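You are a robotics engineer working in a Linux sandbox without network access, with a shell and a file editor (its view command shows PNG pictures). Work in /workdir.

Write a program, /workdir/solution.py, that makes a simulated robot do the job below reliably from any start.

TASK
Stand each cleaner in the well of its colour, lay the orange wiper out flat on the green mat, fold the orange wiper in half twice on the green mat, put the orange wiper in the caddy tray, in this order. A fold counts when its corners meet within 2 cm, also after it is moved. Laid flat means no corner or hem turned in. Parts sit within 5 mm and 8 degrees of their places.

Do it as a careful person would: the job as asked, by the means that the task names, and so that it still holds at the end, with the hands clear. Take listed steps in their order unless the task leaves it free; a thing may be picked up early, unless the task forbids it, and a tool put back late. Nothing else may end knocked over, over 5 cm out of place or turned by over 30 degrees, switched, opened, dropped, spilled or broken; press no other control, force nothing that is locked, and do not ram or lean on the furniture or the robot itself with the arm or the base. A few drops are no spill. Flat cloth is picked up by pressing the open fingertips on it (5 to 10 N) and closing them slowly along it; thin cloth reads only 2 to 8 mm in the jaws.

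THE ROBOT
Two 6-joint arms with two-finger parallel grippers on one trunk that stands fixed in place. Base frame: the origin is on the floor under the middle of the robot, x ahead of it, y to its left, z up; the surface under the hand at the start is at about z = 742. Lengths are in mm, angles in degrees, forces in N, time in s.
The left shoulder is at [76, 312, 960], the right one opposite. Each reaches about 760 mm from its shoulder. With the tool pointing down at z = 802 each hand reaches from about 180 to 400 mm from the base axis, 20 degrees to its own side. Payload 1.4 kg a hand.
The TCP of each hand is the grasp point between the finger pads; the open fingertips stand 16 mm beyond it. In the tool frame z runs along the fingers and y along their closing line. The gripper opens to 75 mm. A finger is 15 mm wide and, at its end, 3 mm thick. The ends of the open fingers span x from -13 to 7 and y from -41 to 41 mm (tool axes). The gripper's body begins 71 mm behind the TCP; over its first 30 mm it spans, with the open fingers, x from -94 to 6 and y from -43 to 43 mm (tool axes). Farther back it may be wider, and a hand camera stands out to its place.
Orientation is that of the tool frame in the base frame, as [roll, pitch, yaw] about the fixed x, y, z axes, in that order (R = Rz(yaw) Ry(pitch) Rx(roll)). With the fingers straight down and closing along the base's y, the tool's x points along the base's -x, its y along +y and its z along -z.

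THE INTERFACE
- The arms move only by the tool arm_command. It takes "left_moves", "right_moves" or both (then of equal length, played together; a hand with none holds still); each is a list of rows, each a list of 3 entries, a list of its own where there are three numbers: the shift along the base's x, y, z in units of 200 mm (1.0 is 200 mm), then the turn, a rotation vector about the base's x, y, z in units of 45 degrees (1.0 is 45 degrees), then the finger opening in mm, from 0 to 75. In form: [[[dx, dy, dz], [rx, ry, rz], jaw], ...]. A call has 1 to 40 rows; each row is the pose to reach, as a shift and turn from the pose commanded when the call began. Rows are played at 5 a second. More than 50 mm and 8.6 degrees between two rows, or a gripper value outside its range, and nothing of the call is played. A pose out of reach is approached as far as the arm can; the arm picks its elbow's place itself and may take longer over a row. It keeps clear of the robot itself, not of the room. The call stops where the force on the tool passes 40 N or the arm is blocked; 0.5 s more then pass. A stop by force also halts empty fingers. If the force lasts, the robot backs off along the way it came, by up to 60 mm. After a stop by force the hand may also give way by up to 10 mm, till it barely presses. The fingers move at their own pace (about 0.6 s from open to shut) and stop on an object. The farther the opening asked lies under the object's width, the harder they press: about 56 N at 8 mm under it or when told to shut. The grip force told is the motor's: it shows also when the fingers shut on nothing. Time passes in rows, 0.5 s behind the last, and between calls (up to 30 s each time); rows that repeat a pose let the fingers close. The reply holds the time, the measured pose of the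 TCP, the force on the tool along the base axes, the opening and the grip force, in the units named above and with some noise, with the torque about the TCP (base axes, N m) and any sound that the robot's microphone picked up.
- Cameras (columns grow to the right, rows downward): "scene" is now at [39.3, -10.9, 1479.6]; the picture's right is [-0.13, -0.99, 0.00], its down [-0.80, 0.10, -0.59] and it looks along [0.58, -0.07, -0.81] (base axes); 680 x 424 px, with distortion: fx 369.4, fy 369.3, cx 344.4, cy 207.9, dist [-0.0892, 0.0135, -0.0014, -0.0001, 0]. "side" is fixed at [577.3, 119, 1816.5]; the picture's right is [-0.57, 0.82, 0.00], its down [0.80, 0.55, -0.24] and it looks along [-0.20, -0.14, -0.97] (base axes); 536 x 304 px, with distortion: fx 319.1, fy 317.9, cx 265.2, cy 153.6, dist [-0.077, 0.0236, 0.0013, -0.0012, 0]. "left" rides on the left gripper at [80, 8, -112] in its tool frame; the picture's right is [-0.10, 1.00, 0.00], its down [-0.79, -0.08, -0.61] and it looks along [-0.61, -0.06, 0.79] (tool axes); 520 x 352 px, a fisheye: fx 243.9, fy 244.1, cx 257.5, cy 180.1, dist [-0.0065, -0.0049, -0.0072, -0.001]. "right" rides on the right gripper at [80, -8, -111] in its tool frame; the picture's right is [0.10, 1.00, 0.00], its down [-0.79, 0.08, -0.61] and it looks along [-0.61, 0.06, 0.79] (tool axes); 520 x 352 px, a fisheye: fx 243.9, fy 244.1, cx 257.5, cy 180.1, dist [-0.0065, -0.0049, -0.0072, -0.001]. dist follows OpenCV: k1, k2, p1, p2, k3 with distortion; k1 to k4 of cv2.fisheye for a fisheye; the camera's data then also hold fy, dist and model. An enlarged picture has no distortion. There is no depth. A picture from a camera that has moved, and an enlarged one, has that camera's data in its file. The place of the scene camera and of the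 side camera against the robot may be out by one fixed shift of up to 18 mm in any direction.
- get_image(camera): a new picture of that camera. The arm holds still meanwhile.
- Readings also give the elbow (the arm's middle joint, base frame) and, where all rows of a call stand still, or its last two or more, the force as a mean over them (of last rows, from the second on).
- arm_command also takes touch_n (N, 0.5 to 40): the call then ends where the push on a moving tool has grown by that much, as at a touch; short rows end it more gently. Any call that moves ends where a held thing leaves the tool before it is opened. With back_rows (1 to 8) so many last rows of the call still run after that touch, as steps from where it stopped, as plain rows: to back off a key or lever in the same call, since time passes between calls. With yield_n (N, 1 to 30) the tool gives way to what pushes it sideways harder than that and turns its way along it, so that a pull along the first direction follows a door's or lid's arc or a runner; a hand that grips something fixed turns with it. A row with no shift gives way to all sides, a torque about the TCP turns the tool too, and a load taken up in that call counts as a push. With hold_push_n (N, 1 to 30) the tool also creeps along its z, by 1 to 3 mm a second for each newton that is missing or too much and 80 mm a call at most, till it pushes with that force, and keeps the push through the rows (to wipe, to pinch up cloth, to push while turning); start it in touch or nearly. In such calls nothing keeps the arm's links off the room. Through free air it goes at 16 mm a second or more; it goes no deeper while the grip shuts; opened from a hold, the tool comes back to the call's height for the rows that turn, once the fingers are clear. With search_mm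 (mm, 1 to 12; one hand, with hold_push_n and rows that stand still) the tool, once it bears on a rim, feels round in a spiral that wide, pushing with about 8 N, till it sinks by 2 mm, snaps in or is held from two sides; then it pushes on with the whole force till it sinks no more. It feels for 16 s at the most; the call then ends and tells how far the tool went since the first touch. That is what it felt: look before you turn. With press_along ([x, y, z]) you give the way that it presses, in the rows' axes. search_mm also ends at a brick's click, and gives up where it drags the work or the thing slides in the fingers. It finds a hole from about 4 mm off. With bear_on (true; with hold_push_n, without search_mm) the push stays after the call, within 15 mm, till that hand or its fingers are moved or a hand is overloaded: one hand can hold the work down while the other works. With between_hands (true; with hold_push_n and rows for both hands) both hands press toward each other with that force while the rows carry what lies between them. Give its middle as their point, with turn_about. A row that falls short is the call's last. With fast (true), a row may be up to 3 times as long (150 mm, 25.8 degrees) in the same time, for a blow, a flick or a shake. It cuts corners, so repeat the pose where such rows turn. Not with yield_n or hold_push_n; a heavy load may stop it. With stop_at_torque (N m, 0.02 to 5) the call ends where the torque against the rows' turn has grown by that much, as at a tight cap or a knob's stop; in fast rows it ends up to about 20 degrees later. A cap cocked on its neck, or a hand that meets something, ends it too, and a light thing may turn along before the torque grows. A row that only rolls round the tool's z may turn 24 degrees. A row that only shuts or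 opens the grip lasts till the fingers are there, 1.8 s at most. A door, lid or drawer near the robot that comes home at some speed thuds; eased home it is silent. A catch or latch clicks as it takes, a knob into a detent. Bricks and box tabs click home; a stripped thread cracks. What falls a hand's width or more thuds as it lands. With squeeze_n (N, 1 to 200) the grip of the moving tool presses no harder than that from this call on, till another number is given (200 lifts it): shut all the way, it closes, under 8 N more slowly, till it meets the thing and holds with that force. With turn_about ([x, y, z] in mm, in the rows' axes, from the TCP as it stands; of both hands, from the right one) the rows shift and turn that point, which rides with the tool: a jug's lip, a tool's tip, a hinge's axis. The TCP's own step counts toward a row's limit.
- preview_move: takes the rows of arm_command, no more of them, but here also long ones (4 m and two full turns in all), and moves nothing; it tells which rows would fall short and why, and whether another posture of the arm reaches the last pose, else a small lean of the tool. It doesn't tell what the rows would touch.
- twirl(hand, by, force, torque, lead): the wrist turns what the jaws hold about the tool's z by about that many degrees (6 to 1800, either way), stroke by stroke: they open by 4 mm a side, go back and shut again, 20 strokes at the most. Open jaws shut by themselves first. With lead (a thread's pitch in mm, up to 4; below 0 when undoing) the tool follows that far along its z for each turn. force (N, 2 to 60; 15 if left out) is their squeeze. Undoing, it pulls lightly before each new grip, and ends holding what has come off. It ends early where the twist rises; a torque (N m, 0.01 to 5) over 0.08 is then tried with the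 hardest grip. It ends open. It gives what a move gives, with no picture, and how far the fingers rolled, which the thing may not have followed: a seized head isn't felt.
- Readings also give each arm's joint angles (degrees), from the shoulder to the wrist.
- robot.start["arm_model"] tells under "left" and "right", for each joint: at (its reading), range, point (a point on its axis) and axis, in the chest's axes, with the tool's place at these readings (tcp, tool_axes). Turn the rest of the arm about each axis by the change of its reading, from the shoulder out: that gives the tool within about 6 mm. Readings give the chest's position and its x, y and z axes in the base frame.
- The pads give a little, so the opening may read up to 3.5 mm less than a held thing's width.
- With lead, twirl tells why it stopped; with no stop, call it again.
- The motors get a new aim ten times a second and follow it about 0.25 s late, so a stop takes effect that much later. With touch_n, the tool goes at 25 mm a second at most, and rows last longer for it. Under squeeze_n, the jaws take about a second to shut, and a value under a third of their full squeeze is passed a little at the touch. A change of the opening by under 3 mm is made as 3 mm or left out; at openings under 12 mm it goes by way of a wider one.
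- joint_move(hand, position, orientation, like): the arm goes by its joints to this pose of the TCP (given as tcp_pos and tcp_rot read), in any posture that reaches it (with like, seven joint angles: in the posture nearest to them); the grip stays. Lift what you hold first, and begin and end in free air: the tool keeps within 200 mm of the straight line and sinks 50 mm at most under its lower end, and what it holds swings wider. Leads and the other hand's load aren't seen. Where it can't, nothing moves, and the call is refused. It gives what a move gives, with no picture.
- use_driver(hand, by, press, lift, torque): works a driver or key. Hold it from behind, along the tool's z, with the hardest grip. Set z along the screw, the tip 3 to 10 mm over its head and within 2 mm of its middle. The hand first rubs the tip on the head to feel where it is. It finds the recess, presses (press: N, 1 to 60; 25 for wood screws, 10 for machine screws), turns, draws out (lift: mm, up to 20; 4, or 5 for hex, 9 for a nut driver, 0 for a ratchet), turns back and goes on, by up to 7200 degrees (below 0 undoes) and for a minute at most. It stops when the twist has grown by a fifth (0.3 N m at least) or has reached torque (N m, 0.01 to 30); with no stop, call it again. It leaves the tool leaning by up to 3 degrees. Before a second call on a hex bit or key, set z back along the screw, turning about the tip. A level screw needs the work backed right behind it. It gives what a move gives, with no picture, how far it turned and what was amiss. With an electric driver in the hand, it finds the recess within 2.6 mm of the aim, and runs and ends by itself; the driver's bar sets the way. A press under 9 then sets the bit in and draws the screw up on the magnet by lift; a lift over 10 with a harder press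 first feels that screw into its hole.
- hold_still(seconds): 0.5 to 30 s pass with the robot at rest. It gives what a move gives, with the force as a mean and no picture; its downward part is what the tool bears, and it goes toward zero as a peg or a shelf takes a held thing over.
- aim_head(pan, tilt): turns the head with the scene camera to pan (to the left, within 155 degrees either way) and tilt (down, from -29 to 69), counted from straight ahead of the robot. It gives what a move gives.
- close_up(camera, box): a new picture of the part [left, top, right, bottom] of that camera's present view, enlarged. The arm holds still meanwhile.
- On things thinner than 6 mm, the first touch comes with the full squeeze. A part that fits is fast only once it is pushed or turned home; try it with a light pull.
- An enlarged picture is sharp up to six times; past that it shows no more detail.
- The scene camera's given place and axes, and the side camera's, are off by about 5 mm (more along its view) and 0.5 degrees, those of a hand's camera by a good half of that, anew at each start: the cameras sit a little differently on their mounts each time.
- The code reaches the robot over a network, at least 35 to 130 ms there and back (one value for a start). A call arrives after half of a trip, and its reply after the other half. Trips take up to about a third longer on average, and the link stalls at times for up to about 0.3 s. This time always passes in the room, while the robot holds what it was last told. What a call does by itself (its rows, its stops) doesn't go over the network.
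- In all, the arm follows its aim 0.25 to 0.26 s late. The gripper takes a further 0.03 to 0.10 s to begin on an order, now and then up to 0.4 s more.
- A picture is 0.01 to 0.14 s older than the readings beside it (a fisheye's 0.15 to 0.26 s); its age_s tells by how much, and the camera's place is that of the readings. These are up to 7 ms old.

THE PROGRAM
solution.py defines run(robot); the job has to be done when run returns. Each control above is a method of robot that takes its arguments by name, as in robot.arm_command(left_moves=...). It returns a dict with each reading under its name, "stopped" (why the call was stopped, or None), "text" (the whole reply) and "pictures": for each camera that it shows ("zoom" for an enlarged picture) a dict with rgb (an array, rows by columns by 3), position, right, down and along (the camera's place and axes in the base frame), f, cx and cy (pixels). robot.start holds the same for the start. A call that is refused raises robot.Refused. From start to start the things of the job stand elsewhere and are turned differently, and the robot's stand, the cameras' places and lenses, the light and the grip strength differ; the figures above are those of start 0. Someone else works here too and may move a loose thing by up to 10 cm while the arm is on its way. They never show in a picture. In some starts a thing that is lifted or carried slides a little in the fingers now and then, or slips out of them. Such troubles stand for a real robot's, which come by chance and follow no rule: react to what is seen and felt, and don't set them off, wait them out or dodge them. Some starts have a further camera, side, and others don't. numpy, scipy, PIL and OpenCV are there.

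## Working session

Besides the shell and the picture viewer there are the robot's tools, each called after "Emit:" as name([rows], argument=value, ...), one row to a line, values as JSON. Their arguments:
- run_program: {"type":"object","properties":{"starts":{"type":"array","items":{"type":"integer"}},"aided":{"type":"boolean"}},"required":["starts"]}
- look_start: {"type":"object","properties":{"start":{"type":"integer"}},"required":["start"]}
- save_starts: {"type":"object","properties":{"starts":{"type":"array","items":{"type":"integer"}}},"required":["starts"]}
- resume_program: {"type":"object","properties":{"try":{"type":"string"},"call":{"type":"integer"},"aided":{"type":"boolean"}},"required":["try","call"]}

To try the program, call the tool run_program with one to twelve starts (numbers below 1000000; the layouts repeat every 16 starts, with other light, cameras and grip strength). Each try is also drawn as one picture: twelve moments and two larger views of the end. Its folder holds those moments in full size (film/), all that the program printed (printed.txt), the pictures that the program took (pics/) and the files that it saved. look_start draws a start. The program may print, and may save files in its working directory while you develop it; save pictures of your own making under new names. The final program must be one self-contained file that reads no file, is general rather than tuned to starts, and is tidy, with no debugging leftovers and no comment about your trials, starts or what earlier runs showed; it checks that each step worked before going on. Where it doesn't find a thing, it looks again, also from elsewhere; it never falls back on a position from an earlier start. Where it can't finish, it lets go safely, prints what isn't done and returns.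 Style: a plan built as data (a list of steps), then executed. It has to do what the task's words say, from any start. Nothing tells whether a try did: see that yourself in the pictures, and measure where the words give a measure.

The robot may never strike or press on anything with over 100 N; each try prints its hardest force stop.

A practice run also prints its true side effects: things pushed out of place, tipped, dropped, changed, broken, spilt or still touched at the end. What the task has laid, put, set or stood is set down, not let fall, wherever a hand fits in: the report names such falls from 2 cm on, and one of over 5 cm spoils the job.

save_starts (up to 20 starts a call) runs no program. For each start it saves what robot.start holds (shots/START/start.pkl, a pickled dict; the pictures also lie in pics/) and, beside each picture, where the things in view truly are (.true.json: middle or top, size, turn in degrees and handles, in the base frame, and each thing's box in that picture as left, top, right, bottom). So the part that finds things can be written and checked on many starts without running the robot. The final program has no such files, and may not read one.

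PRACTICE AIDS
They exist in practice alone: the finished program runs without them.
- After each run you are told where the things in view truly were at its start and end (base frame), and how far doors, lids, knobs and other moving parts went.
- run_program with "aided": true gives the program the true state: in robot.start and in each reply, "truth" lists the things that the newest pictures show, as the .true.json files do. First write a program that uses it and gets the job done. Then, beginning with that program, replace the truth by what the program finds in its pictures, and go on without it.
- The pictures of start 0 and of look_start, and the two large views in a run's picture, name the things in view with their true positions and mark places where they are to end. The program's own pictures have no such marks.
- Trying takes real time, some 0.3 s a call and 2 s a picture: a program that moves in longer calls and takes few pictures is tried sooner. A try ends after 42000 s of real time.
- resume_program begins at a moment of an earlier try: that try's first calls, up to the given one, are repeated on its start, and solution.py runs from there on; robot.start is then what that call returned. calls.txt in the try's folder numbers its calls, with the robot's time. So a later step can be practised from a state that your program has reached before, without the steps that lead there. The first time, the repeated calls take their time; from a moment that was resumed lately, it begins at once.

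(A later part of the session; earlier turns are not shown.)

```bash
cd /workdir; cat src/60_cloth.py
```

```text
# ---------------------------------------------------------------- the wiper

# How to set the open fingertips down to either side of a spot. The hand's azimuth may be off by about play, or by a
# whole period. With sweep 0 the fingers meet at the spot; with 1 or -1 the one to the left or right stays where it
# is, and the other, lowered by a roll of the hand, comes to it.
Hold = namedtuple("Hold", "spot azimuth play opening sweep lean period roll", defaults=(56, 0, 0, 180, 0))
Stance = namedtuple("Stance", "pose opening shift")


class Outline:
    """The wiper's outline on the table, anticlockwise, a point every 2 mm."""

    def __init__(self, points):
        points = ndimage.gaussian_filter1d(points, 1.0, axis=0, mode="wrap")
        if cv2.contourArea(np.float32(points), True) < 0:
            points = points[::-1]
        closed = np.vstack([points, points[:1]])
        walked = np.cumsum(vec(0, length(np.diff(closed, axis=0))))
        steps = np.arange(0, walked[-1], 2.0)
        self.points = np.stack([np.interp(steps, walked, closed[:, k]) for k in (0, 1)], axis=-1)
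        self.share = cv2.contourArea(np.float32(self.points)) / WIPER_SIZE ** 2
        self.middle = self.points.mean(axis=0)
        self.bend = self.turning(15)

    def __getitem__(self, k):
        return self.points[k % len(self.points)]

    def turning(self, span):
        """By how many degrees the outline turns at each of its points."""
        k = np.arange(len(self.points))
        return wrap(heading(self[k + span] - self[k]) - heading(self[k] - self[k - span]))

    def inward(self, k):
        return unit(leftward(unit(self[k + 18] - self[k]) - unit(self[k - 18] - self[k])))

    def depth(self, place):
        """How far inside the outline a place lies."""
        return cv2.pointPolygonTest(np.float32(self.points), place.tolist(), True)

    def corners(self):
        """The places where the outline comes to a point, each with how far it is from a clean right angle."""
        peaks = (self.bend == ndimage.maximum_filter1d(self.bend, 25, mode="wrap")) & (self.bend > 45)
        flaw = 0.6 * abs(self.bend - 90) + 0.7 * np.maximum(65 - self.turning(5), 0)
        return [(k, flaw[k]) for k in np.flatnonzero(peaks)]

    def straight_from(self, k, way):
        """The far end of the nearly straight stretch that runs from point k one way, and its worth."""
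        best = (-np.inf, k)
        for count in range(40, 175):
            end = (k + way * count) % len(self.points)
            chord = self[end] - self[k]
            bulge = abs((self[k + way * np.arange(count)] - self[k]) @ leftward(unit(chord))).max()
            if length(chord) > WIPER_SIZE + 12 or bulge > 36:
                break
            best = max(best, (length(chord) - 4 * bulge + 0.6 * min(self.bend[end], 90), end))
        return best[::-1]

    def quad(self, ahead):
        """Where the lines along its four sides meet, seen toward ahead: near right, far right, far left, near left."""
        yaw = ahead + wrap(cv2.minAreaRect(np.float32(self.points))[2] - ahead, 90)
        normals = toward(yaw + vec(180, 270, 0, 90))
        out = self.points @ normals.T
        nearest, lines = np.argmax(out - out.max(axis=0), axis=1), []
        for side, normal in enumerate(normals):
            points = self.points[nearest == side]
            along = points @ leftward(normal)
            points = points[abs(along - (along.max() + along.min()) / 2) < 0.42 * np.ptp(along) + 1]
            way, point = cv2.fitLine(np.float32(points), cv2.DIST_L1, 0, 0.01, 0.01).reshape(2, 2)
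            normal = leftward(way) if abs(way @ normal) < 0.5 else normal
            lines.append(vec(normal, -normal @ point))
        meets = np.cross(lines, np.roll(lines, -1, axis=0))
        return meets[:, :2] / meets[:, 2:]

    def ends(self, ahead):
        """Its points that stand out farthest toward the corners of its quad."""
        corners = self.quad(ahead)
        outward = unit(corners - np.roll(corners, 1, axis=0)) + unit(corners - np.roll(corners, -1, axis=0))
        return np.argmax(self.points @ outward.T, axis=0)

    def nearest(self, place):
        return self.points[np.argmin(length(self.points - place[..., None, :]), axis=-1)]


class Wiper:
    """Seeing, pinching and carrying the orange wiper."""

    def __init__(self, bench):
        self.bench, self.rig = bench, bench.rig

    def outline(self):
        area = at_height(self.bench.on_mat(vec(-215, -215, 260, 260), vec(-380, 260, -380, 260)), MAT_Z)
        picture = self.rig.look_at("scene", area)
        points = picture.places(outline(largest(mask_of(picture, "orange"))), MAT_Z + 3)
        if len(points) < 40:
            raise Trouble("the wiper is not to be seen")
        SEEN(self, picture, Outline(points))  #dev
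        return Outline(points)

    def stance(self, hand, hold, walls=()):
        """The way, nearest to the one wished for, to set both fingertips on the table; or None."""
        turns, tips = (grid.ravel() for grid in np.meshgrid(np.arange(-180, 180, 5.0), np.arange(-35, 36, 5.0)))
        off = wrap(turns, hold.period)
        staying = hold.sweep * toward(hold.azimuth + off + 90)
        rots = turn(at_height(-hold.roll * leftward(staying), 0)) @ tool(hold.azimuth + turns, hold.lean + tips)
        shifts = at_height(hold.opening / 2 * staying, 0)
        poses = tip_pose(at_height(hold.spot, MAT_Z + 2), rots)
        room = np.min([self.rig.arms[hand].room(shifted(poses, shift)) for shift in (0, shifts + 26 * UP, 26 * UP)], axis=0)
        cost = (abs(off) * 10 / hold.play + 1.5 * np.maximum(abs(off) - hold.play, 0) + (0.5 + hold.lean / 12) * abs(tips)
                + 0.1 * abs(wrap(hold.azimuth + turns) + 45 * SIDE[hand]) + 3 * np.maximum(min(14, 2 + hold.play) - room, 0))
        body = np.vstack([gripper_points(hold.opening) + [0, side * hold.opening / 4, 0] for side in {hold.sweep, -hold.sweep}])
        halfway = self.bench.cheapest(hand, shifted(poses, shifts / 2), np.where(room > 4, cost, np.inf), body, walls)
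        if halfway is None:
            return None
        shift = at_height(tip_of(halfway)[:2] - hold.spot, 0)
        return Stance(shifted(halfway, -shift), hold.opening, 2 * shift)

    def stances(self, holds):
        walls, found, limbs = walls_between({hand: hold.spot for hand, hold in holds.items()}), {}, []
        for hand in sorted(holds, key=lambda hand: -holds[hand].spot[0]):
            found[hand] = self.stance(hand, holds[hand], walls[hand] + limbs)
            if not found[hand]:
                raise Trouble("the wiper lies where the hands have no room")
            pose, _, shift = found[hand]
            limbs = [Link(start - lift, end - lift, radius) for lift in (0 * UP, shift + 30 * UP)
                     for start, end, radius in self.rig.arms[hand].limbs(shifted(pose, lift))]
        return found

    def hover(self, stances, height=13):
        """Bring the fingertips to rest just above their spots."""
        self.bench.travel({hand: shifted(stance.pose, (height + 13) * UP) for hand, stance in stances.items()},
                          {hand: stance.opening for hand, stance in stances.items()})
        self.rig.settle({hand: shifted(stance.pose, height * UP) for hand, stance in stances.items()})

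    def bear(self, tracks, force, jaws=None):
        """Play rows while the hands press on the table; tell whether a fold that gave way ended them early."""
        stopped = self.rig.play(tracks, jaws, hold_push_n=force, press_along=[0, 0, -1])
        if stopped and "left the tool" not in stopped:
            raise Trouble(f"a hand has met something: {stopped}")
        return bool(stopped)

    def press(self, hands, force, rows=8):
        self.bear({hand: [self.rig.reading(hand)] * rows for hand in hands}, force)

    def rub(self, shifts, force=2, opening=None):
        """Move the hands along the table while they press on it."""
        shares = np.linspace(0, 1, 3 + int(max(map(length, shifts.values())) / 7))[1:]
        self.bear({hand: [shifted(self.rig.reading(hand), vec(share * shift, 0)) for share in shares]
                   for hand, shift in shifts.items()}, force, opening and dict.fromkeys(shifts, shares * opening))

    def slide(self, goals, force=2):
        """Rub the fingertips to their goals; the soft arms stay behind at first."""
        for _ in range(3):
            misses = {hand: goal - self.rig.tip(hand)[:2] for hand, goal in goals.items()}
            if max(map(length, misses.values())) > 3:
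                self.rub({hand: miss + 2 * unit(miss) for hand, miss in misses.items()}, force)

    def raise_hands(self, hands, height=30):
        self.rig.try_move({hand: shifted(self.rig.pose(hand), height * UP) for hand in hands}, step=15)

    def pinch(self, stances, height=13):
        self.hover(stances, height)
        return self.nip(stances)

    def nip(self, stances):
        """Press the open fingertips on the cloth, shut them and lift a little; tell whether all have cloth."""
        rig = self.rig
        self.press(stances, 8, 7)
        for hand in stances: HAND(hand, f'down {tip_of(stances[hand].pose)}')  #dev
        for hand in stances:
            rig.arms[hand].lower(0.4 * np.clip(rig.tip(hand)[2] - MAT_Z - 3, -6, 6))
        for _ in range(4):
            jaws = {hand: vec(np.linspace(max(rig.width(hand), 7), 7, 7), 0, 0, 0) for hand in stances}
            tracks = {hand: [shifted(rig.reading(hand), stance.shift * (jaws[hand][0] - jaw) / stance.opening)
                             for jaw in jaws[hand]] for hand, stance in stances.items()}
            if not self.bear(tracks, 8, jaws):
                break
        for hand in stances: HAND(hand, 'shut')  #dev
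        self.raise_hands(stances)
        LOG('NIP', [rig.width(hand) for hand in stances])  #dev
        return self.holds(stances)

    def holds(self, hands=HANDS):
        return all(self.rig.jaw[hand] == 0 and self.rig.width(hand) > 0.5 for hand in hands)

    def lead(self, legs, step=30, stiffness=(0, 0, 0)):
        """Lead the hands along; each leg tells for each of them where its fingertips are to be and its wished turn."""
        rig = self.rig
        routes = {hand: [rig.pose(hand)] for hand in legs[0]}
        for start, end in zip([{hand: Pose(rig.tip(hand), rig.pose(hand).rot) for hand in routes}] + legs, legs):
            count = 1 + int(max(max(length(end[hand].pos - start[hand].pos) / 70,
                                    length(turn_between(start[hand].rot, end[hand].rot)) / 20) for hand in routes))
            for share in np.arange(1, count + 1) / count:
                wishes = {hand: between(start[hand], end[hand], share) for hand in routes}
                walls, limbs = walls_between({hand: wish.pos for hand, wish in wishes.items()}), []
                for hand in sorted(routes, key=lambda hand: -wishes[hand].pos[0]):
                    routes[hand].append(self.bench.aloft(
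                        hand, *wishes[hand], walls=walls[hand] + limbs, opening=rig.jaw[hand] + 4,
                        after=routes[hand][-1], stiffness=stiffness))
                    limbs = rig.arms[hand].limbs(routes[hand][-1])
        rig.move({hand: route[1:] for hand, route in routes.items()}, step)

    def let_go(self, hands=HANDS):
        """Bring what the hands hold down to the mat, open them and draw them aside."""
        rig, bench = self.rig, self.bench
        laden = [hand for hand in hands if self.holds([hand])]
        if laden:
            middle = np.mean([rig.tip(hand) for hand in laden], axis=0)
            shift = (np.clip(middle[:2], bench.mat - 70, bench.mat + 70) - middle[:2]) * (middle[2] > MAT_Z + 60)
            with contextlib.suppress(Trouble):
                self.lead([{hand: Pose(at_height(rig.tip(hand)[:2] + shift, z), rig.pose(hand).rot) for hand in laden}
                           for z in (middle[2], MAT_Z + 20)])
        rig.stand({hand: [max(rig.jaw[hand], opening) for opening in (20, 40)] for hand in hands})
        bench.park(*sorted(hands, key=lambda hand: rig.tip(hand)[0]))
```

```bash
cd /workdir; cat src/80_fold.py src/90_plan.py
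```

```text
class Folder(Spreader):
    """Folding the flat wiper and putting it in the tray."""

    def overhang(self, camera, place, inward, reach):
        """How much farther the wiper's edge runs to the left of a place than to its right, seen inward.

        A corner that stands up seems to lie far out, so nothing counts beyond reach."""
        picture = self.rig.look(camera)
        cloth = ndimage.binary_opening(mask_of(picture, "orange"), iterations=3)
        points = picture.places(np.argwhere(cloth)[:, ::-1], MAT_Z + 3) - place[:2]
        aside = points[(abs(points @ inward) < 45) & (length(points) < 172)] @ leftward(inward)
        if len(aside) < 200:
            raise Trouble(f"the {camera} hand's camera does not show the wiper")
        LOG('overhang', camera, np.sort(aside)[[4, -5]], np.sort(aside)[[4, -5]].sum(), 'true', CORNERS(self, place, inward)); SHOT(picture, 'over', extra=dict(place=place, inward=inward))  #dev
        return np.clip(np.sort(aside)[[4, -5]], -reach, reach).sum()

    def take_middles(self, holds, reach):
        """Pinch edges of the wiper in their middles; a pinch that proves lopsided is smoothed out and made again."""
        for tolerance in (15, 18, 22, 26):
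            stances = self.stances({hand: hold for hand, (hold, _) in holds.items()})
            taken = self.pinch(stances)
            misses = {hand: self.overhang(hand, self.rig.tip(hand), inward, reach) for hand, (_, inward) in holds.items()}
            if taken and max(map(abs, misses.values())) < tolerance:
                return
            laden = [hand for hand in holds if self.holds([hand])]
            if laden:
                self.rig.move({hand: shifted(stances[hand].pose, 8 * UP) for hand in laden}, 12)
                self.bear({hand: [self.rig.reading(hand)] * 10 for hand in laden}, 4,
                          dict.fromkeys(laden, vec(0, 0, 0, 0, np.linspace(8, 58, 6))))
                self.raise_hands(laden)
            if max(map(abs, misses.values())) > 60:
                break
            for hand, (hold, inward) in holds.items():
                shift = 10 * np.fix(misses[hand] / tolerance).clip(-1, 1) * leftward(inward) if hand in laden else 4 * inward
                holds[hand] = hold._replace(spot=hold.spot + shift), inward
        raise Trouble("the fingers have missed the middle of the wiper")

    def fold_once(self):
        """Lift the wiper along its middle, so that its halves hang side by side, and draw it down onto the mat."""
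        rig, corners, y = self.rig, self.outline().quad(0), self.bench.mat[1]
        # It is mostly the far hem that is curled and so looks short.
        right, left = (near + (0.15 * length(far - near) + 0.35 * WIPER_SIZE) * unit(far - near)
                       for near, far in (corners[:2], corners[:1:-1]))
        along = unit(left - right)
        FLAPS(self, right, along)  #dev
        self.take_middles({hand: (Hold(edge + 9 * inward, heading(inward), 3, opening=52, period=360), inward)
                           for hand, edge, inward in (("left", left, -along), ("right", right, along))}, 136)
        gap, run = length(rig.tip("left") - rig.tip("right")), np.clip(self.bench.tray[0][0] - 245, 52, 70)
        leans = {hand: lean_of(rig.pose(hand)) for hand in HANDS}

        def leg(ahead, height, tilt=0):
            return {hand: Pose(vec(333 + ahead, np.clip(-190, y - 15, y + 12) + SIDE[hand] * gap / 2, MAT_Z + height),
                               turn([0, tilt, 0]) @ tool(-90 * SIDE[hand], leans[hand])) for hand in HANDS}

        self.lead([{hand: Pose(at_height(rig.tip(hand), MAT_Z + 160), rig.pose(hand).rot) for hand in HANDS},
                   leg(-125, 160), leg(-125, 138)], 22, self.HEM)
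        rig.wait(0.6)
        JAWS(self, 'hang')  #dev
        if not self.holds():
            raise Trouble("the wiper has slipped out of the fingers")
        self.lead([leg(-92, 115), leg(-43, 79, 8), leg(21, 27, 25), leg(run, 17, 25)], 22, self.HEM)
        JAWS(self, 'laid')  #dev
        self.last_held = [rig.tip(hand)[:2] for hand in HANDS]
        rig.stand(dict.fromkeys(HANDS, [15, 30]))
        self.lead([leg(run + 22, 26, 25), leg(run + 30, 70, 20)], 20)
        self.bench.park(*HANDS)

    def lip(self, hand):
        """The end of the hand's lower finger."""
        pose = self.rig.pose(hand)
        return pose.pos + pose.rot @ vec(0, SIDE[hand] * self.rig.width(hand) / 2, 16)

    @staticmethod
    def scoop(hand, place, height, way, roll=55, opening=30):
        """The pose that puts the lip over a place, with the hand rolled so that its fingers point one way."""
        rot = turn(vec(-roll * leftward(way), 0)) @ tool(heading(way) + 90 * SIDE[hand], 0)
        return Pose(at_height(place, MAT_Z + height) - rot @ vec(0, SIDE[hand] * opening / 2, 16), rot)

    def ruck(self, hand, edge, inward):
        """Push the hems inward with one finger while the other keeps them down, so that all layers arch up behind it."""
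        opening = CFG['opening']
        hold = Hold(edge + (opening / 2 - CFG['gap']) * inward, heading(inward) - 90 * SIDE[hand], 8, opening, SIDE[hand], 4, 360, CFG['roll'])
        self.hover(self.stances({hand: hold}), 14)
        self.press([hand], 4, 10)
        self.slide({hand: hold.spot + CFG['push'] * inward}, 4)
        PEEK(self, 'pushed', hand)  #dev
        self.raise_hands([hand], 45)

    def tunnel(self, hand, corner, inward, floor):
        """The place farthest from the corner where the lowest edge is raised enough for the lip, or None."""
        aside, spans = SIDE[hand] * leftward(inward), np.arange(25, 135)
        grid = at_height(corner + np.arange(-10, 70, 0.5)[:, None] * inward + spans[:, None, None] * aside, floor)
        picture = self.rig.look_at(hand, grid[::13, ::26])
        cloth = sample(np.float32(largest(mask_of(picture, "orange"))), picture.pixels(grid)) > 0.5
        rays = grid[np.arange(len(grid)), cloth.argmax(axis=1)][cloth.any(axis=1)] - picture.pos
        if len(rays) < 30:
            raise Trouble(f"the {hand} hand's camera does not show the wiper")
        edge = picture.pos + rays * (np.percentile(rays[:, :2] @ inward, 15) / (rays[:, :2] @ inward))[:, None]
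        rise = ndimage.minimum_filter1d(edge[:, 2] - floor, 13, mode="constant")
        k = np.argmax(rise - 0.05 * abs((edge[:, :2] - corner) @ aside - 68))
        SHOT(picture, 'tunnel', lines=[edge], marks=[edge[k], at_height(edge[k], floor)], extra=dict(edge=edge, floor=floor, corner=corner, inward=inward)); LOG('tunnel', (edge[k, :2] - corner) @ np.array([aside, inward]).T, rise[k], rise.max(), (edge[::8, 2] - floor).round()); DIST('tunnel', self.bench)  #dev
        return edge[[k - 6, k + 6], :2].mean(axis=0) if rise[k] > 2.5 else None

    def take_corner(self, hand, corner, inward):
        """Grip all layers by their faces, next to the open corner at one end; tell where the lip went in."""
        rig, aside = self.rig, SIDE[hand] * leftward(inward)
        before = corner + 70 * aside - 16 * inward
        self.ruck(hand, corner + CFG['off'] * inward, aside)
        self.bench.travel({hand: self.scoop(hand, before, 28, inward)}, {hand: 30})
        rig.settle({hand: self.scoop(hand, before, 12, inward)})
        self.press([hand], 3)
        floor = self.lip(hand)[2] - 2.4
        rig.settle({hand: self.scoop(hand, before, floor - MAT_Z + 8, inward)}, 3)
        mouth = self.tunnel(hand, corner, inward, floor)
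        if mouth is None:
            raise Trouble("the end of the wiper does not rise from the mat")
        rig.settle({hand: self.scoop(hand, mouth - 9 * inward, floor - MAT_Z + 8, inward)})
        self.press([hand], 3)
        self.slide({hand: mouth + CFG['rub'] * inward + (rig.tip(hand) - self.lip(hand))[:2]}, 3)
        ZOOM(self, 'in', hand, mouth); LOG('lip', self.lip(hand) - at_height(mouth, floor))  #dev
        # The cloth clings to the pad, so the lip lifts it and then slips in deeper along its own slope.
        for rows in CFG['rows']:
            track = [self.scoop(hand, mouth + depth * inward, floor - MAT_Z + height, inward, opening=jaw) for depth, height, jaw in rows]
            rig.play({hand: list(map(rig.arms[hand].told, track))}, {hand: [jaw for _, _, jaw in rows]})
            ZOOM(self, 'in', hand, mouth); LOG('lip', self.lip(hand) - at_height(mouth, floor))  #dev
        HAND(hand)  #dev
        return mouth

    def covers(self, places):
        """Whether the right hand's camera sees the wiper at these places of the mat."""
        picture = self.rig.look("right")
        SHOT(picture, 'covers', lines=[at_height(places, MAT_Z + 2)])  #dev
        return coloured(sample(picture.rgb, picture.pixels(at_height(places, MAT_Z + 2))), "orange").mean() > 0.5

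    def fold_again(self):
        """Take the right end by its faces, and turn it over onto the left one."""
        rig, (corner, nose, far, goal) = self.rig, self.outline().quad(0)
        aside, along = unit(nose - corner), leftward(unit(far - goal))
        start = self.take_corner("right", corner, leftward(aside))
        end = goal - ((start - corner) @ aside - CFG['side']) * leftward(along) - CFG['back'] * along
        LOG('grip', (start - corner) @ aside, (start - corner) @ leftward(aside), 'goal', goal, 'corner', corner)  #dev

        def carry(share, height, roll, near=0, twist=0, step=16):
            pose = self.scoop("right", start + share * (end - start) + near * leftward(along), height, along, roll, 0)
            self.lead([{"right": Pose(tip_of(pose), pose.rot @ turn(-twist * CFG['twist'] * UP))}], step, self.HEM)

        carry(0.21, 75, 35, 0, 0.4)
        if self.covers(corner + 14 * along + np.arange(25, 70)[:, None] * aside):
            carry(0.07, 12, 50)
            rig.stand({"right": [14, 28]})
            carry(-0.06, 22, 50)
            raise Trouble("the fingers have not lifted both layers")
        carry(0.52, 110, -5, 8, 1)
        carry(0.74, 88, -18, 12, 0.9)
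        carry(0.88, 58, -25, 14, -0.5)
        VIEW(self, 'past')  #dev
        if not self.holds(["right"]):
            raise Trouble("the wiper has slipped out of the fingers")
        carry(0.96, 28, -25, 14, -0.5)
        carry(1, 24, -25, step=8)
        VIEW(self, 'held', end); HAND('right')  #dev
        rig.stand({"right": [16]})
        carry(1.1, 22, -15, step=10)
        self.raise_hands(["right"], 45)
        self.last_held = [end]
        self.bench.park("right")

    def is_half(self):
        shape = self.outline()
        corners = shape.quad(0)
        sides, cuts = length(np.roll(corners, -1, axis=0) - corners), length(shape.nearest(corners) - corners)
        LOG('half?', sides, cuts)  #dev
        return 0.45 < shape.share < 0.52 and abs(sides - [145, 294, 145, 297]).max() < 14 and cuts.max() < 18

    def is_quarter(self):
        shape = self.outline()
        corners = shape.quad(0)
        sides, cuts = length(np.roll(corners, -1, axis=0) - corners), length(shape.nearest(corners) - corners)
        LOG('quarter?', sides, cuts)  #dev
        return 0.22 < shape.share < 0.27 and abs(sides - 149).max() < 10 and cuts[3] < 11

    def is_stowed(self):
        (tray, yaw), rig = self.bench.tray, self.rig
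        picture = rig.look_at("scene", at_height(tray + 190 * toward(yaw + vec(45, 135, 225, 315)), FLOOR_Z))
        points = picture.places(outline(largest(mask_of(picture, "orange"))), FLOOR_Z + 6)
        SHOT(picture, 'tray', extra=dict(mat=self.bench.mat, border=points, tray=self.bench.tray)); DIST('== tray 0.0', self.bench)  #dev
        return len(points) > 40 and abs((points - tray) @ toward(yaw + vec(0, 90)).T).max() < 106

    def gather(self, edge, inward):
        """Slip the right hand's lip under the round crease, and shut the fingers on it."""
        rig, hand = self.rig, "right"
        self.bench.travel({hand: self.scoop(hand, edge - 16 * inward, 28, inward)}, {hand: 36})
        rig.settle({hand: self.scoop(hand, edge - 10 * inward, 12, inward, opening=36)})
        self.press([hand], 3)
        floor = self.lip(hand)[2] - 2.4
        self.slide({hand: edge + CFG['under'] * inward + (rig.tip(hand) - self.lip(hand))[:2]}, 3)
        ZOOM(self, 'crease', hand, edge); LOG('lip', self.lip(hand) - at_height(edge, floor))  #dev
        for rows in CFG['crows']:
            track = [self.scoop(hand, edge + depth * inward, floor - MAT_Z + height, inward, opening=jaw) for depth, height, jaw in rows]
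            rig.play({hand: list(map(rig.arms[hand].told, track))}, {hand: [jaw for _, _, jaw in rows]})
            ZOOM(self, 'crease', hand, edge); LOG('lip', self.lip(hand) - at_height(edge, floor))  #dev
        rig.move({hand: self.scoop(hand, edge + 8 * inward, 14, inward, CFG['troll'], 0)}, 10)

    def stow(self):
        """Take the folded wiper by its last crease, swing it round and draw it over the rim into the tray."""
        rig, shape = self.rig, self.outline()
        corners = shape.quad(0)
        way = leftward(unit(corners[0] - corners[1]))
        self.gather(shape.nearest(corners[:2].mean(axis=0)), -way)
        PEEK(self, 'taken', 'right')  #dev
        if not self.holds(["right"]):
            raise Trouble("the fingers have missed the crease")
        (tray, yaw), rot = self.bench.tray, rig.pose("right").rot
        across, grip = toward(yaw + 90), rig.tip("right")[:2]
        pivot = grip + max(grip[1] - self.bench.mat[1] - 58, -100) * way + 12 * leftward(way)
        legs = [(pivot + 113 * toward(heading(way) + swivel - 6), 16, min(swivel, 165)) for swivel in range(0, 193, 24)]
        legs += [(tray + left * across + near * leftward(across), height, 165)
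                 for left, near, height in ((-135, 8, 40), (-35, 12, 48), (30, 4, 28), (66, 0, 14))]
        for place, height, swivel in legs:
            self.lead([{"right": Pose(at_height(place, MAT_Z + height), turn(swivel * UP) @ rot)}], 16)
            if height == 48: VIEW(self, 'tow', pivot + [0, 70 + 3 * height]); JAWS(self, 'tow'); HAND('right')  #dev
        rig.stand({"right": [14, 26]})
        self.raise_hands(["right"], 50)
        self.bench.park("right")


# ----------------------------------------------------------------- the plan

# A step is done when its check holds. Its action is tried so many times at most, and recover follows any trouble.
Step = namedtuple("Step", "name action check tries recover")


def plan(rig):
    bench = Bench(rig)
    caddy, wiper = Caddy(bench), Folder(bench)
    return [
        Step("find the green mat", bench.find_mat, lambda: bench.mat is not None, 3, bench.stand_back),
        Step("find the caddy", caddy.survey, lambda: caddy.row is not None, 3, bench.stand_back),
        Step("true up the arms", bench.true_arms, lambda: not bench.untrue, 4, bench.stand_back),
        Step("stand each cleaner in the well of its colour", caddy.fill, caddy.is_full, 12, bench.stand_back),
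        Step("lay the wiper out flat on the mat", wiper.spread, wiper.is_flat, 120, wiper.let_go),
        Step("fold the wiper in half", wiper.fold_once, wiper.is_half, 16, wiper.let_go),
        Step("fold the wiper in half again", wiper.fold_again, wiper.is_quarter, 12, wiper.let_go),
        Step("put the wiper in the tray", wiper.stow, wiper.is_stowed, 8, wiper.let_go),
    ]


def attempt(action):
    """Run an action; tell whether it went without trouble and did not answer no."""
    try:
        return action() in (None, True)
    except Trouble as trouble:
        print(f"Trouble: {trouble}.")
        LOG('TROUBLE', trouble); [HAND(h, 'trouble') for h in HANDS]; SHOT(_DEV['rig'].look('scene'), 'trouble'); TAG('trouble')  #dev
        return False


def execute(steps):
    """Work through the steps, always going on behind the last one whose check holds; tell which are left undone."""
    tries, now = [0] * len(steps), 0
    while now < len(steps) and tries[now] < steps[now].tries:
        tries[now] += 1
        BEGIN(steps[now])  #dev
        if not attempt(steps[now].action):
            attempt(steps[now].recover)
        now = next((k + 1 for k in range(now, -1, -1) if attempt(steps[k].check)), 0)
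    return steps[now:]


def run(robot):
    for step in execute(plan(Rig(robot))):
        print(f"Not done: {step.name}.")
```

```bash
cd /workdir; cat src/70_spread.py; cat src/40_bench.py src/30_vision.py
```

```text
class Spreader(Wiper):
    """Opening the crumpled wiper and laying it out flat."""

    HEM = (0, 2.5, 1.5)  # a held hem bends over the fingertips, but buckles if the hand leans or swivels

    def __init__(self, bench):
        super().__init__(bench)
        self.last_held, self.shares, self.mishaps, self.top_only, self.stroked = [], [0.0], 0, False, 2

    def target(self):
        """The place on the mat for the flat wiper, where both hands can work on it."""
        y = self.bench.mat[1]
        return vec(np.interp(y, (-245, -150), (384, 392)), np.clip(-110, y - 25, y + 33))

    def drag(self, shape):
        """Lift the wiper by one end and draw it across the mat, so that a corner trails behind."""
        rig, (_, y) = self.rig, self.bench.mat
        free = (np.min([length(shape.points - place) for place in self.last_held], axis=0) if self.last_held
                else length(shape.points - shape.middle) - 0.5 * np.maximum(shape.points[:, 0] - shape.middle[0], 0))
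        k = np.argmax(free + 0.3 * np.clip(shape.bend, 0, 90) - 2 * np.maximum(215 - shape.points[:, 0], 0)
                      - 2 * np.maximum(shape.points[:, 1] - y - 170, 0))
        hold = Hold(shape[k] + (45 if shape.turning(5)[k] > 50 else 22) * shape.inward(k), heading(shape.inward(k)) - 90, 60)
        if not self.pinch(self.stances({"right": hold})):
            self.last_held = [hold.spot]
            raise Trouble("the fingers have missed the wiper")
        way = 1 if len(self.last_held) == 1 and self.last_held[0][1] < y - 200 else -1
        lane = y - 75 + (np.clip(-130 - y, 0, 80) if way < 0 else 0)
        path = [at_height(rig.tip("right"), 950)] + [vec(345, lane + way * along, MAT_Z + height) for along, height in
                                                     ((-245, 420), (-135, 365), (232, 40), (245, 18))]
        legs = [{"right": Pose(tip, tool(azimuth_of(rig.pose("right")), 0))} for tip in path]
        self.lead(legs[:2], 36)
        self.lead(legs[2:], 36)
        self.last_held = [rig.tip("right")[:2]]
        self.let_go(["right"])

    def hold_at(self, shape, k, end, way):
        """How to take, at point k, the stretch of the outline that runs from there one way to another point."""
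        square, play, bend = heading(shape[end] - shape[k]) + 90 * way, 10 if shape.share > 0.62 else 25, shape.bend[k]
        k += way * (16 if bend > 40 else 12 if bend < -10 else 0)
        inward = square + np.clip(wrap(heading(shape[k + 16 * way] - shape[k]) + 90 * way - square), -play, play)
        if self.top_only and bend < 115:
            return Hold(shape[k] + 34 * toward(inward), inward - 90, 25, 52, sweep=1)
        spot = shape[k] + 14 * toward(inward)
        return Hold(spot + [np.clip(240 - spot[0], 0, 16), 0], inward - 90, play, 52, sweep=1, roll=3)

    def hems(self, shape):
        """Stretches of the outline that may be one hem, as worth, first point, last point and way; the best first."""
        def freedom(k):
            return min([240] + [length(shape[k] - place) for place in self.last_held])

        found = []
        for (k, flaw), way in itertools.product(shape.corners(), (1, -1)):
            end, worth = shape.straight_from(k, way)
            skew = abs(wrap(heading(shape[end] - shape[k]) - 90, 180))
            found.append((0.3 * worth + 0.22 * freedom(k) + 0.12 * freedom(end) - flaw - 0.15 * skew, k, end, way))
        if shape.share > 0.62:
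            ends = shape.ends(0)
            sides = shape[np.roll(ends, -1)] - shape[ends]
            for k, end, side, opposite in zip(ends, np.roll(ends, -1), sides, np.roll(sides, 2, axis=0)):
                found.append((length(side - opposite) / 2 - 0.2 * abs(wrap(heading(side) + 90))
                              + 0.5 * min(max(freedom(k), freedom(end)), 180), k, end, 1))
        return sorted(found, reverse=True)

    def pair(self, shape):
        """Stances at both ends of a hem that the hands can get at squarely, or None."""
        best = 45, None
        for worth, k, end, way in self.hems(shape):
            holds = dict(zip(HANDS, sorted([self.hold_at(shape, k, end, way), self.hold_at(shape, end, k, -way)],
                                           key=lambda hold: -hold.spot @ toward(115))))
            left, span = holds["left"], holds["right"].spot - holds["left"].spot
            way = 1 if toward(left.azimuth) @ span > 0 else -1
            holds["left"] = left._replace(azimuth=left.azimuth + 90 - 90 * way, sweep=way, period=360)
            if worth > best[0] and length(span) > 95:
                with contextlib.suppress(Trouble):
                    stances = self.stances(holds)
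                    worth -= sum(0.6 * max(abs(wrap(azimuth_of(stances[hand].pose) - hold.azimuth, hold.period)) - hold.play, 0)
                                 for hand, hold in holds.items())
                    if worth > best[0]:
                        best = worth, stances
        if best[1]: LOG('PAIR', best[0]); MARK([tip_of(s.pose)[:2] for s in best[1].values()])  #dev
        return best[1]

    def stretch(self):
        """Draw the hands apart till the cloth between them is taut; tell how far apart they are then."""
        rig = self.rig
        for rows in (8, 20, 20):
            before = rig.tip("right")
            rig.stand({"right": [0] * rows}, hold_push_n=3, press_along=unit(at_height(before - rig.tip("left"), 0)).tolist())
            gap = length(rig.tip("right") - rig.tip("left"))
            LOG('stretch', length(rig.tip("right") - before), 'gap', gap)  #dev
            if not self.holds():
                raise Trouble("the wiper has slipped out of the fingers")
            if length(rig.tip("right") - before) < 2.2 * rows or gap > 380:
                break
        return gap

    def lay(self, stances):
        """Take the wiper up with both hands, let it hang open and draw it onto the mat, away from the robot."""
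        rig, target = self.rig, self.target()
        if not self.pinch(stances):
            raise Trouble("the fingers have missed the wiper")
        span = rig.tip("left") - rig.tip("right")
        azimuths = {hand: azimuth_of(rig.pose(hand)) + wrap(90 - heading(span)) for hand in HANDS}
        leans = {hand: lean_of(rig.pose(hand)) for hand in HANDS}
        square = {"left": -88, "right": 88 if azimuths["right"] > -10 else -88}

        def leg(x, height, tilt=0, over=0.7):
            """A hand that gripped askew has to be askew the other way when the wiper has turned over."""
            y = target[1] + max(100 - gap / 2, 0)
            skews = {hand: over * np.clip(wrap(azimuths[hand] - 90, 180), -30, 30) for hand in HANDS}
            return {hand: Pose(vec(x, y + SIDE[hand] * gap / 2, MAT_Z + height),
                               turn([0, tilt, 0]) @ tool(square[hand] - skews[hand], leans[hand]))
                    for hand in HANDS}

        def drop():
            return np.hypot(258, max(240 - gap, 0))

        gap = length(span) - 3
        self.lead([{hand: Pose(at_height(rig.tip(hand), MAT_Z + 120), rig.pose(hand).rot) for hand in HANDS},
                   leg(330, drop() + 40, over=0)], 36, self.HEM)
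        if gap < WIPER_SIZE - 80:
            gap = self.stretch() - 5
        JAWS(self, 'hang')  #dev
        end = target[0] + (108 if gap < 280 else 60)
        self.lead([leg(205, drop() + 15, over=0)], 25, self.HEM)
        rig.wait(0.8)
        CURTAIN(self, 'near')  #dev
        self.lead([leg(250, drop() - 15, over=0), leg(end - 14, 45, 10), leg(end, 14, 5)], 26, self.HEM)
        CURTAIN(self, 'low')  #dev
        self.last_held = [rig.tip(hand)[:2] for hand in HANDS]
        rig.stand(dict.fromkeys(HANDS, [12, 24]))
        JAWS(self, 'open')  #dev
        self.lead([leg(end + 46, 7, -8), leg(end + 46, 50, -8)], 10)
        JAWS(self, 'ploughed')  #dev
        self.bench.park(*HANDS)
        self.stroked = 0

    def strokes(self, shape):
        """A hand, its stance and its run-up for each blunt corner of a nearly flat wiper.

        A corner that is turned in lies on top at the far hem, where it can be stroked open, but below at the near one."""
        corners, found = shape.quad(0), []
        near, far = (((11, 18), (5, 60)), ((0, 0), (11, 60)), ((0, 0), (0, 0)))[min(self.stroked, 2)]
        for corner, (least, most), hands in zip(corners, (near, far, far, near), (HANDS[::-1], HANDS[::-1], HANDS, HANDS)):
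            gaps, diagonal = length(shape.points - corner), unit(corners.mean(axis=0) - corner)
            inward = unit(shape.points[gaps < gaps.min() + 2].mean(axis=0) - corner + max(25 - gaps.min(), 0) * diagonal)
            hold = Hold(corner + 31 * inward, heading(inward) - 90, 12, 74, sweep=1, roll=-1.5)
            if least < gaps.min() < most and shape.share > 0.86:
                found += [(hand, stance, vec(max(2 * gaps.min() - 40, 0) * inward, 0))
                          for hand in hands if (stance := self.stance(hand, hold))][:1]
        return found

    def stroke(self, hand, stance, run_up):
        """Hold the wiper down with one finger, and smooth a corner outward with the other."""
        rig = self.rig
        self.hover({hand: Stance(shifted(stance.pose, 0.86 * stance.shift + run_up), 10, 0)}, 16)
        self.press([hand], 5)
        HAND(hand, f'stroke {tip_of(stance.pose) + .86 * stance.shift}')  #dev
        shares = np.minimum(np.arange(1, 11) / 8, 1)
        self.bear({hand: [shifted(rig.reading(hand), -0.86 * share * stance.shift) for share in shares]}, 5,
                  {hand: 10 + shares * (stance.opening - 10)})
        rig.try_move({hand: [shifted(rig.pose(hand), shift) for shift in (6 * UP, 6 * UP - run_up, 45 * UP - run_up)]}, 10)
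        PEEK(self, 'stroked', hand)  #dev
        self.bench.park(hand)

    def is_flat(self):
        """Each pinch leaves a crease, so the corners may be a little blunter after each try at a nearly flat wiper."""
        shape = self.outline()
        corners = shape.quad(0)
        hems = np.roll(corners, -1, axis=0) - corners
        flaw = max(300 * (0.99 - shape.share), *length(shape.nearest(corners) - corners) + [0, 2, 2, 0])
        LOG('sides', length(hems), 'cuts', length(shape.nearest(corners) - corners), 'flaw', flaw)  #dev
        return (flaw < min(9.5 + sum(share > 0.9 for share in self.shares), 24) and abs(heading(hems[0] - hems[2])) < 15
                and abs(shape.points - self.bench.mat).max() < MAT_SIZE / 2 + 25 and not self.strokes(shape))

    def spread(self):
        """Make one move that brings the wiper nearer to lying flat."""
        shape = self.outline()
        strokes = self.strokes(shape)
        self.stroked += 1
        if strokes:
            TAG('stroke')  #dev
            for stroke in strokes:
                self.stroke(*stroke)
            return
        # A finger that comes from outside takes all layers. Where that got no farther, both come down on the top one.
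        self.top_only = not self.top_only and len(self.last_held) == 2 and shape.share < min(self.shares[-1] + 0.05, 0.82)
        LOG('top only', self.top_only)  #dev
        stances = self.last_held and self.mishaps < 2 and self.pair(shape)
        TAG('lay' if stances else 'drag')  #dev
        self.mishaps += 1
        if stances:
            self.lay(stances)
        else:
            self.drag(shape)
        self.shares.append(shape.share)
        self.mishaps = 0


# ---------------------------------------------------------------- the bench

class Bench:
    """What is known about the things on the table, and safe ways among them."""

    TILTS = [at_height(tilt * toward(way), 0) for tilt in (0, 5, 10, 15, 21, 28, 35, 42, 50, 58, 66, 75, 85)
             for way in np.arange(0, 360, 20 if tilt else 360)]
    SWIVELS = np.outer((-70, -50, -35, -20, -10, 0, 10, 20, 35, 50, 70), UP)
    BENDS = (turn(TILTS)[:, None] @ turn(SWIVELS)).reshape(-1, 3, 3)
    BEND_TURNS = turn_between(np.eye(3), BENDS)
    BEND_COST = np.hypot(length(TILTS)[:, None], 1.3 * length(SWIVELS)).ravel()

    # Other people's things, from the middle of the mat: how far ahead and to the left, half the size, and the top.
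    NEIGHBOURS = {"test box": (315, 890, (150, 400), 850), "contactor": (315, 960, (170, 400), 925),
                  "test chart": (350, 890, (110, 400), 1400), "shirts": (14, -800, (135, 405), 825)}

    def __init__(self, rig):
        self.rig = rig
        self.mat, self.mat_yaw, self.tray = None, 0.0, None
        self.things, self.untrue = dict(ROBOT_BODY), list(HANDS)

    def on_mat(self, ahead, left):
        axis = toward(self.mat_yaw)
        return self.mat + np.multiply.outer(ahead, axis) + np.multiply.outer(left, leftward(axis))

    def obstacles(self, but=()):
        return [thing for name, thing in self.things.items() if name not in but]

    def cheapest(self, hand, poses, cost, body, walls=(), gap=12.0, after=None):
        """Of an array of poses, the one of least cost and risk that leaves a gap from body to everything, or None.

        The gap has to be there also on the way from the pose before."""
        order, best = np.argsort(cost)[:np.isfinite(cost).sum()], (np.inf, None)
        for part in np.split(order, np.arange(8, len(order), 48)):
            if not len(part) or cost[part[0]] >= best[0]:
                break
            some = Pose(poses.pos[part], poses.rot[part])
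            way = [some] if after is None else [between(after, some, share) for share in (0.3, 0.55, 0.8, 1)]
            arm = self.rig.arms[hand]
            clear = np.min([arm.clearance(pose, body, self.obstacles()) for pose in way], axis=0)
            least = np.min([clear, clearance(some, body[body[:, 2] < -35], [TABLE])]
                           + [arm.clearance(some, body, [wall]) for wall in walls], axis=0)
            total = np.where(least > gap, cost[part] + 1.5 * np.maximum(26 - clear, 0), np.inf)
            if total.min() < best[0]:
                best = total.min(), Pose(*(field[np.argmin(total)] for field in some))
        return best[1]

    def aloft(self, hand, tip, rot, room=9.0, walls=(), opening=20, after=None, stiffness=(0, 0, 0)):
        """A pose with the fingertips at a point, turned from rot, and from the pose before, as little as can be.

        stiffness adds to the cost of turning about each of the tool's axes."""
        poses = tip_pose(tip, self.BENDS @ rot)
        cost = (self.BEND_COST + 15 * np.maximum(room - self.rig.arms[hand].room(poses), 0)
                + abs(self.BEND_TURNS @ rot) @ stiffness)
        if after is not None:
            cost = cost + 0.7 * length(turn_between(after.rot, poses.rot))
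        cost[cost > cost.min() + 120] = np.inf
        choice = functools.partial(self.cheapest, hand, poses, cost, gripper_points(opening))
        pose = choice(walls, 12, after) or choice(walls, 4, after) or choice((), 4, after) or choice((), 8)
        if pose is None:
            raise Trouble(f"the {hand} hand has no room at {np.round(tip)}")
        return pose

    def risk(self, arm, poses, body, but):
        """How little room each of an array of poses leaves to the things on the table."""
        return np.maximum(28 - arm.clearance(poses, body, self.obstacles(but)), 0) ** 2

    def way_up(self, hand, pose, height, body, but):
        """The pose at a height to which a straight way from this pose is the safest, and its risk."""
        arm, rise = self.rig.arms[hand], height - tip_of(pose)[2]
        if rise <= 0:
            return pose, 0.0
        shifts = at_height([back * toward(arm.bearing(pose.pos) + 180 + swerve) for swerve in (0, -45, 45)
                            for back in (0, 30, 60, 100, 140, 190, 240, -40, -80)], rise)
        ways = Pose(pose.pos + shifts[:, None] * np.linspace(0.125, 1, 8)[:, None], pose.rot)
        reached = arm.room(ways).min(axis=1) > min(arm.room(pose), 5) - 1
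        if not reached.any():
            return self.aloft(hand, at_height(tip_of(pose), height), pose.rot, 4), 300.0
        risk = (self.risk(arm, Pose(ways.pos[reached], pose.rot), body, but).sum(axis=1)
                + 0.3 * length(shifts[reached, :2]))
        return shifted(pose, shifts[reached][np.argmin(risk)]), risk.min()

    def route(self, hand, goal, load=(), but=()):
        """Waypoints that lead up, across and down to the goal, clear of everything."""
        arm, now = self.rig.arms[hand], self.rig.pose(hand)
        body = np.vstack([gripper_points(60), *load])
        best = np.inf, None
        for height in range(820, 1011, 20):
            (first, up), (last, down) = (self.way_up(hand, pose, height, body, but) for pose in (now, goal))
            for draw in (0, 35, 70, 115, 170):
                across = arm.swing_to(first, last, draw)
                way = stacked(across[:-1])
                lacks = np.maximum([30 - clearance(way, body, [TABLE]), 5 * (3 - arm.room(way))], 0) ** 2
                risk = 2 * (self.risk(arm, way, body, but).sum() + lacks.sum()) + up + down + height - 820 + draw / 2
                if risk < best[0]:
                    best = risk, [first] + across + [goal]
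                if best[0] <= height - 800 + draw / 2:
                    break
            if best[0] <= height - 800:
                break
        return best[1]

    def travel(self, goals, jaws=None):
        """Bring the hands to their goals, one after the other."""
        rig = self.rig
        for hand, goal in goals.items():
            other, things = rig.pose(OTHER[hand]), self.things
            self.things = {**things, **dict(enumerate(rig.arms[OTHER[hand]].limbs(other))),
                           "other hand": Cloud(placed(other, gripper_points(rig.jaw[OTHER[hand]])))}
            route, self.things = self.route(hand, goal), things
            rig.move({hand: route}, jaws=jaws)

    def park(self, *hands):
        """Raise the hands and draw them aside, out of the scene camera's way."""
        self.travel({hand: Pose(vec(300, 490 * SIDE[hand], 960), tool(0, 0)) for hand in hands})

    def stand_back(self):
        self.park(*HANDS)

    def find_mat(self):
        """Turn the head to the mat, find its place and level the scene camera on it."""
        rig = self.rig
        self.stand_back()
        picture = Picture(rig.lenses["scene"])
        for pan in (None, 0, -35, 35):
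            if pan is not None:
                rig.call("aim_head", pan=pan, tilt=58)
                picture = rig.look("scene")
            border = mat_border(picture)
            if len(border) > 100:
                break
        else:
            raise Trouble("the green mat is not to be seen")
        rough = np.median(picture.places(border, MAT_Z), axis=0)
        rig.call("aim_head", pan=float(heading(rough + [100, 100])), tilt=58)
        picture = rig.look("scene")
        rays = picture.rays(mat_border(picture))
        centre, _, yaw = cv2.minAreaRect(np.float32(strike(picture.pos, rays, MAT_Z)))

        def misses(x):
            return mat_misfit(picture.pos + UP * x[3], rays @ turn(vec(x[4:], 0)).T, x[:2], x[2])

        x = robust_fit(misses, vec(centre, wrap(yaw, 90), 0, 0, 0), (20, 1.5), lambda x: vec(x[3] / 30, x[4:] * 3))
        if np.median(abs(misses(x))) > 1.5:
            raise Trouble("the green mat does not have the outline it should")
        self.mat, self.mat_yaw = x[:2], x[2]
        rig.scene_error = Pose(UP * x[3], turn(vec(x[4:], 0)))
        for name, (ahead, left, half, top) in self.NEIGHBOURS.items():
            self.things[name] = Block(self.on_mat(ahead, left), self.mat_yaw, half, TABLE_Z, top)

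    def true_arm(self, hand):
        """Find how far a hand lies from its readings, by its camera's views of the mat and of its own fingers."""
        rig, arm, views, brightness = self.rig, self.rig.arms[hand], [], 0
        for swerve, lean, height in ((55, 25, 930), (35, -5, 990), (5, 32, 935), (-10, 0, 930),
                                     (-35, 25, 990), (-60, 0, 950)):
            azimuth = arm.bearing(self.mat) + swerve * SIDE[hand]
            back = min((height - 640) * np.tan(np.radians(lean + 24)) - 90, 160)
            spot = self.mat - back * toward(azimuth)
            spot[0] = np.clip(spot[0], 270 + lean, 450)
            self.travel({hand: self.aloft(hand, at_height(spot, height), tool(azimuth, lean))}, {hand: 75})
            picture = Picture(rig.call("get_image", camera=hand)["pictures"][hand])
            brightness = np.maximum(brightness, picture.rgb.max(axis=-1))
            border = mat_border(picture)[::3]
            if len(border) > 40:
                views.append((rig.reading(hand), rig.mount(hand, picture), picture.rays(border) @ picture.rot))
        if len(views) < 3:
            raise Trouble(f"the {hand} hand's camera does not show the mat")
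        picture.pos, picture.rot = mount = rig.mount(hand, picture)
        ends = np.array([vec(5, side * (rig.width(hand) / 2 + 2.5), 16) for side in (-1, 1)])
        seen = np.array([finger_end(brightness, near) for near in picture.pixels(ends)])
        KEEP('calib_' + hand, dict(views=views, brightness=brightness, picture=picture.__dict__, ends=ends, seen=seen, mat=self.mat, yaw=self.mat_yaw))

        def misses(x):
            arm.errors = Arm.USUAL_ERRORS + x * Arm.ERROR_SPREAD
            cameras = [(arm.camera(read, mount), rays) for read, mount, rays in views]
            return vec(*[mat_misfit(eye.pos, rays @ eye.rot.T, self.mat, self.mat_yaw) for eye, rays in cameras])

        def prior(x):
            errors = x * Arm.ERROR_SPREAD
            picture.pos, picture.rot = mount.pos + errors[14:], turn(errors[11:14]) @ mount.rot
            return vec(x, (picture.pixels(ends) - seen).ravel() / 0.7)

        x = robust_fit(misses, np.zeros(len(Arm.ERROR_SPREAD)), (60, 15, 4), prior, weight=1 / 12)
        LOG(hand, len(views), 'errors', x, np.median(abs(misses(x))))
        if np.median(abs(misses(x))) > 4:
            raise Trouble(f"the {hand} hand's pictures do not agree with its readings")
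        self.park(hand)

    def true_arms(self):
        for hand in list(self.untrue):
            self.true_arm(hand)
            self.untrue.remove(hand)


# ------------------------------------------------------------------- seeing

# Hue from, hue to, least saturation and least brightness.
COLOURS = {"mat": (80, 185, 0.12, 0.14), "orange": (15, 36, 0.5, 0.14), "red": (-15, 15, 0.6, 0.14),
           "blue": (195, 235, 0.45, 0.14), "green": (105, 160, 0.48, 0.14), "yellow": (35.5, 58, 0.52, 0.26)}


def hsv(rgb):
    shape = rgb.shape
    return cv2.cvtColor(np.float32(rgb).reshape(-1, 1, 3) / 255, cv2.COLOR_RGB2HSV).reshape(shape)


def coloured(rgb, colour):
    low, high, saturation, brightness = COLOURS[colour]
    hue, sat, value = np.moveaxis(hsv(rgb), -1, 0)
    return (abs(wrap(hue - (low + high) / 2)) < (high - low) / 2) & (sat > saturation) & (value > brightness)


def mask_of(picture, colour):
    smooth = cv2.GaussianBlur(np.float32(picture.rgb), (0, 0), 0.8)
    return ndimage.binary_opening(coloured(smooth, colour))


def largest(mask):
    labels, count = ndimage.label(mask)
    return labels == 1 + np.argmax(np.bincount(labels.ravel(), minlength=count + 2)[1:])


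def outline(mask):
    contours = cv2.findContours(np.uint8(mask), cv2.RETR_EXTERNAL, cv2.CHAIN_APPROX_NONE)[0]
    return max(contours, key=len)[:, 0].astype(float) if contours else np.zeros((0, 2))


def mat_border(picture):
    """Pixels on the line between the mat and the bare table."""
    border = outline(largest(mask_of(picture, "mat")))
    if len(border) < 100:
        return border[:0]
    normal = leftward(unit(np.roll(border, -3, axis=0) - np.roll(border, 3, axis=0)))
    across = border[:, None] + normal[:, None] * np.arange(-4, 4.1, 0.25)[:, None]
    rgb = sample(picture.rgb, across)
    grey = rgb.mean(axis=-1)
    dark, light = grey[:, :4].mean(axis=1), grey[:, -4:].mean(axis=1)
    good = (light > dark + 35) & (rgb[:, -1, 2] > 0.72 * light) & picture.inside(border, 5)
    share = np.clip((grey - dark[:, None]) / np.maximum(light - dark, 1)[:, None], 0, 1)
    return (border + normal * (4.125 - 0.25 * share.sum(axis=1))[:, None])[good]


def mat_misfit(origin, rays, centre, yaw):
    """By what angle, in mrad, each ray misses the border of the mat."""
    place = strike(origin, rays, MAT_Z)
    offset, axis = place - centre, toward(yaw)
    miss = np.maximum(abs(offset @ axis), abs(offset @ leftward(axis))) - MAT_SIZE / 2
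    return 1000 * miss / length(at_height(place, MAT_Z) - origin)


def robust_fit(misses, start, scales, prior=lambda x: (), weight=1.0):
    """Least squares in which misses beyond each of the scales in turn count less and less."""
    def residuals(x, scale):
        miss = misses(x)
        return vec(weight * scale * np.sign(miss) * np.sqrt(np.log1p((miss / scale) ** 2)), prior(x))

    for scale in scales:
        start = optimize.least_squares(residuals, start, args=(scale,), x_scale="jac", max_nfev=40).x
    return start


def finger_end(brightness, near):
    """The pixel place of the topmost point of the dark finger that ends near this pixel."""
    grid = near + np.stack(np.meshgrid(np.arange(-22, 22.1, 0.25), np.arange(-20, 32.1, 0.25)), axis=-1)
    patch = sample(brightness, grid)
    dark = np.percentile(patch, 6)
    finger = largest(patch < dark + 0.35 * (np.percentile(patch, 55) - dark))
    return grid[finger][:12].mean(axis=0)
```

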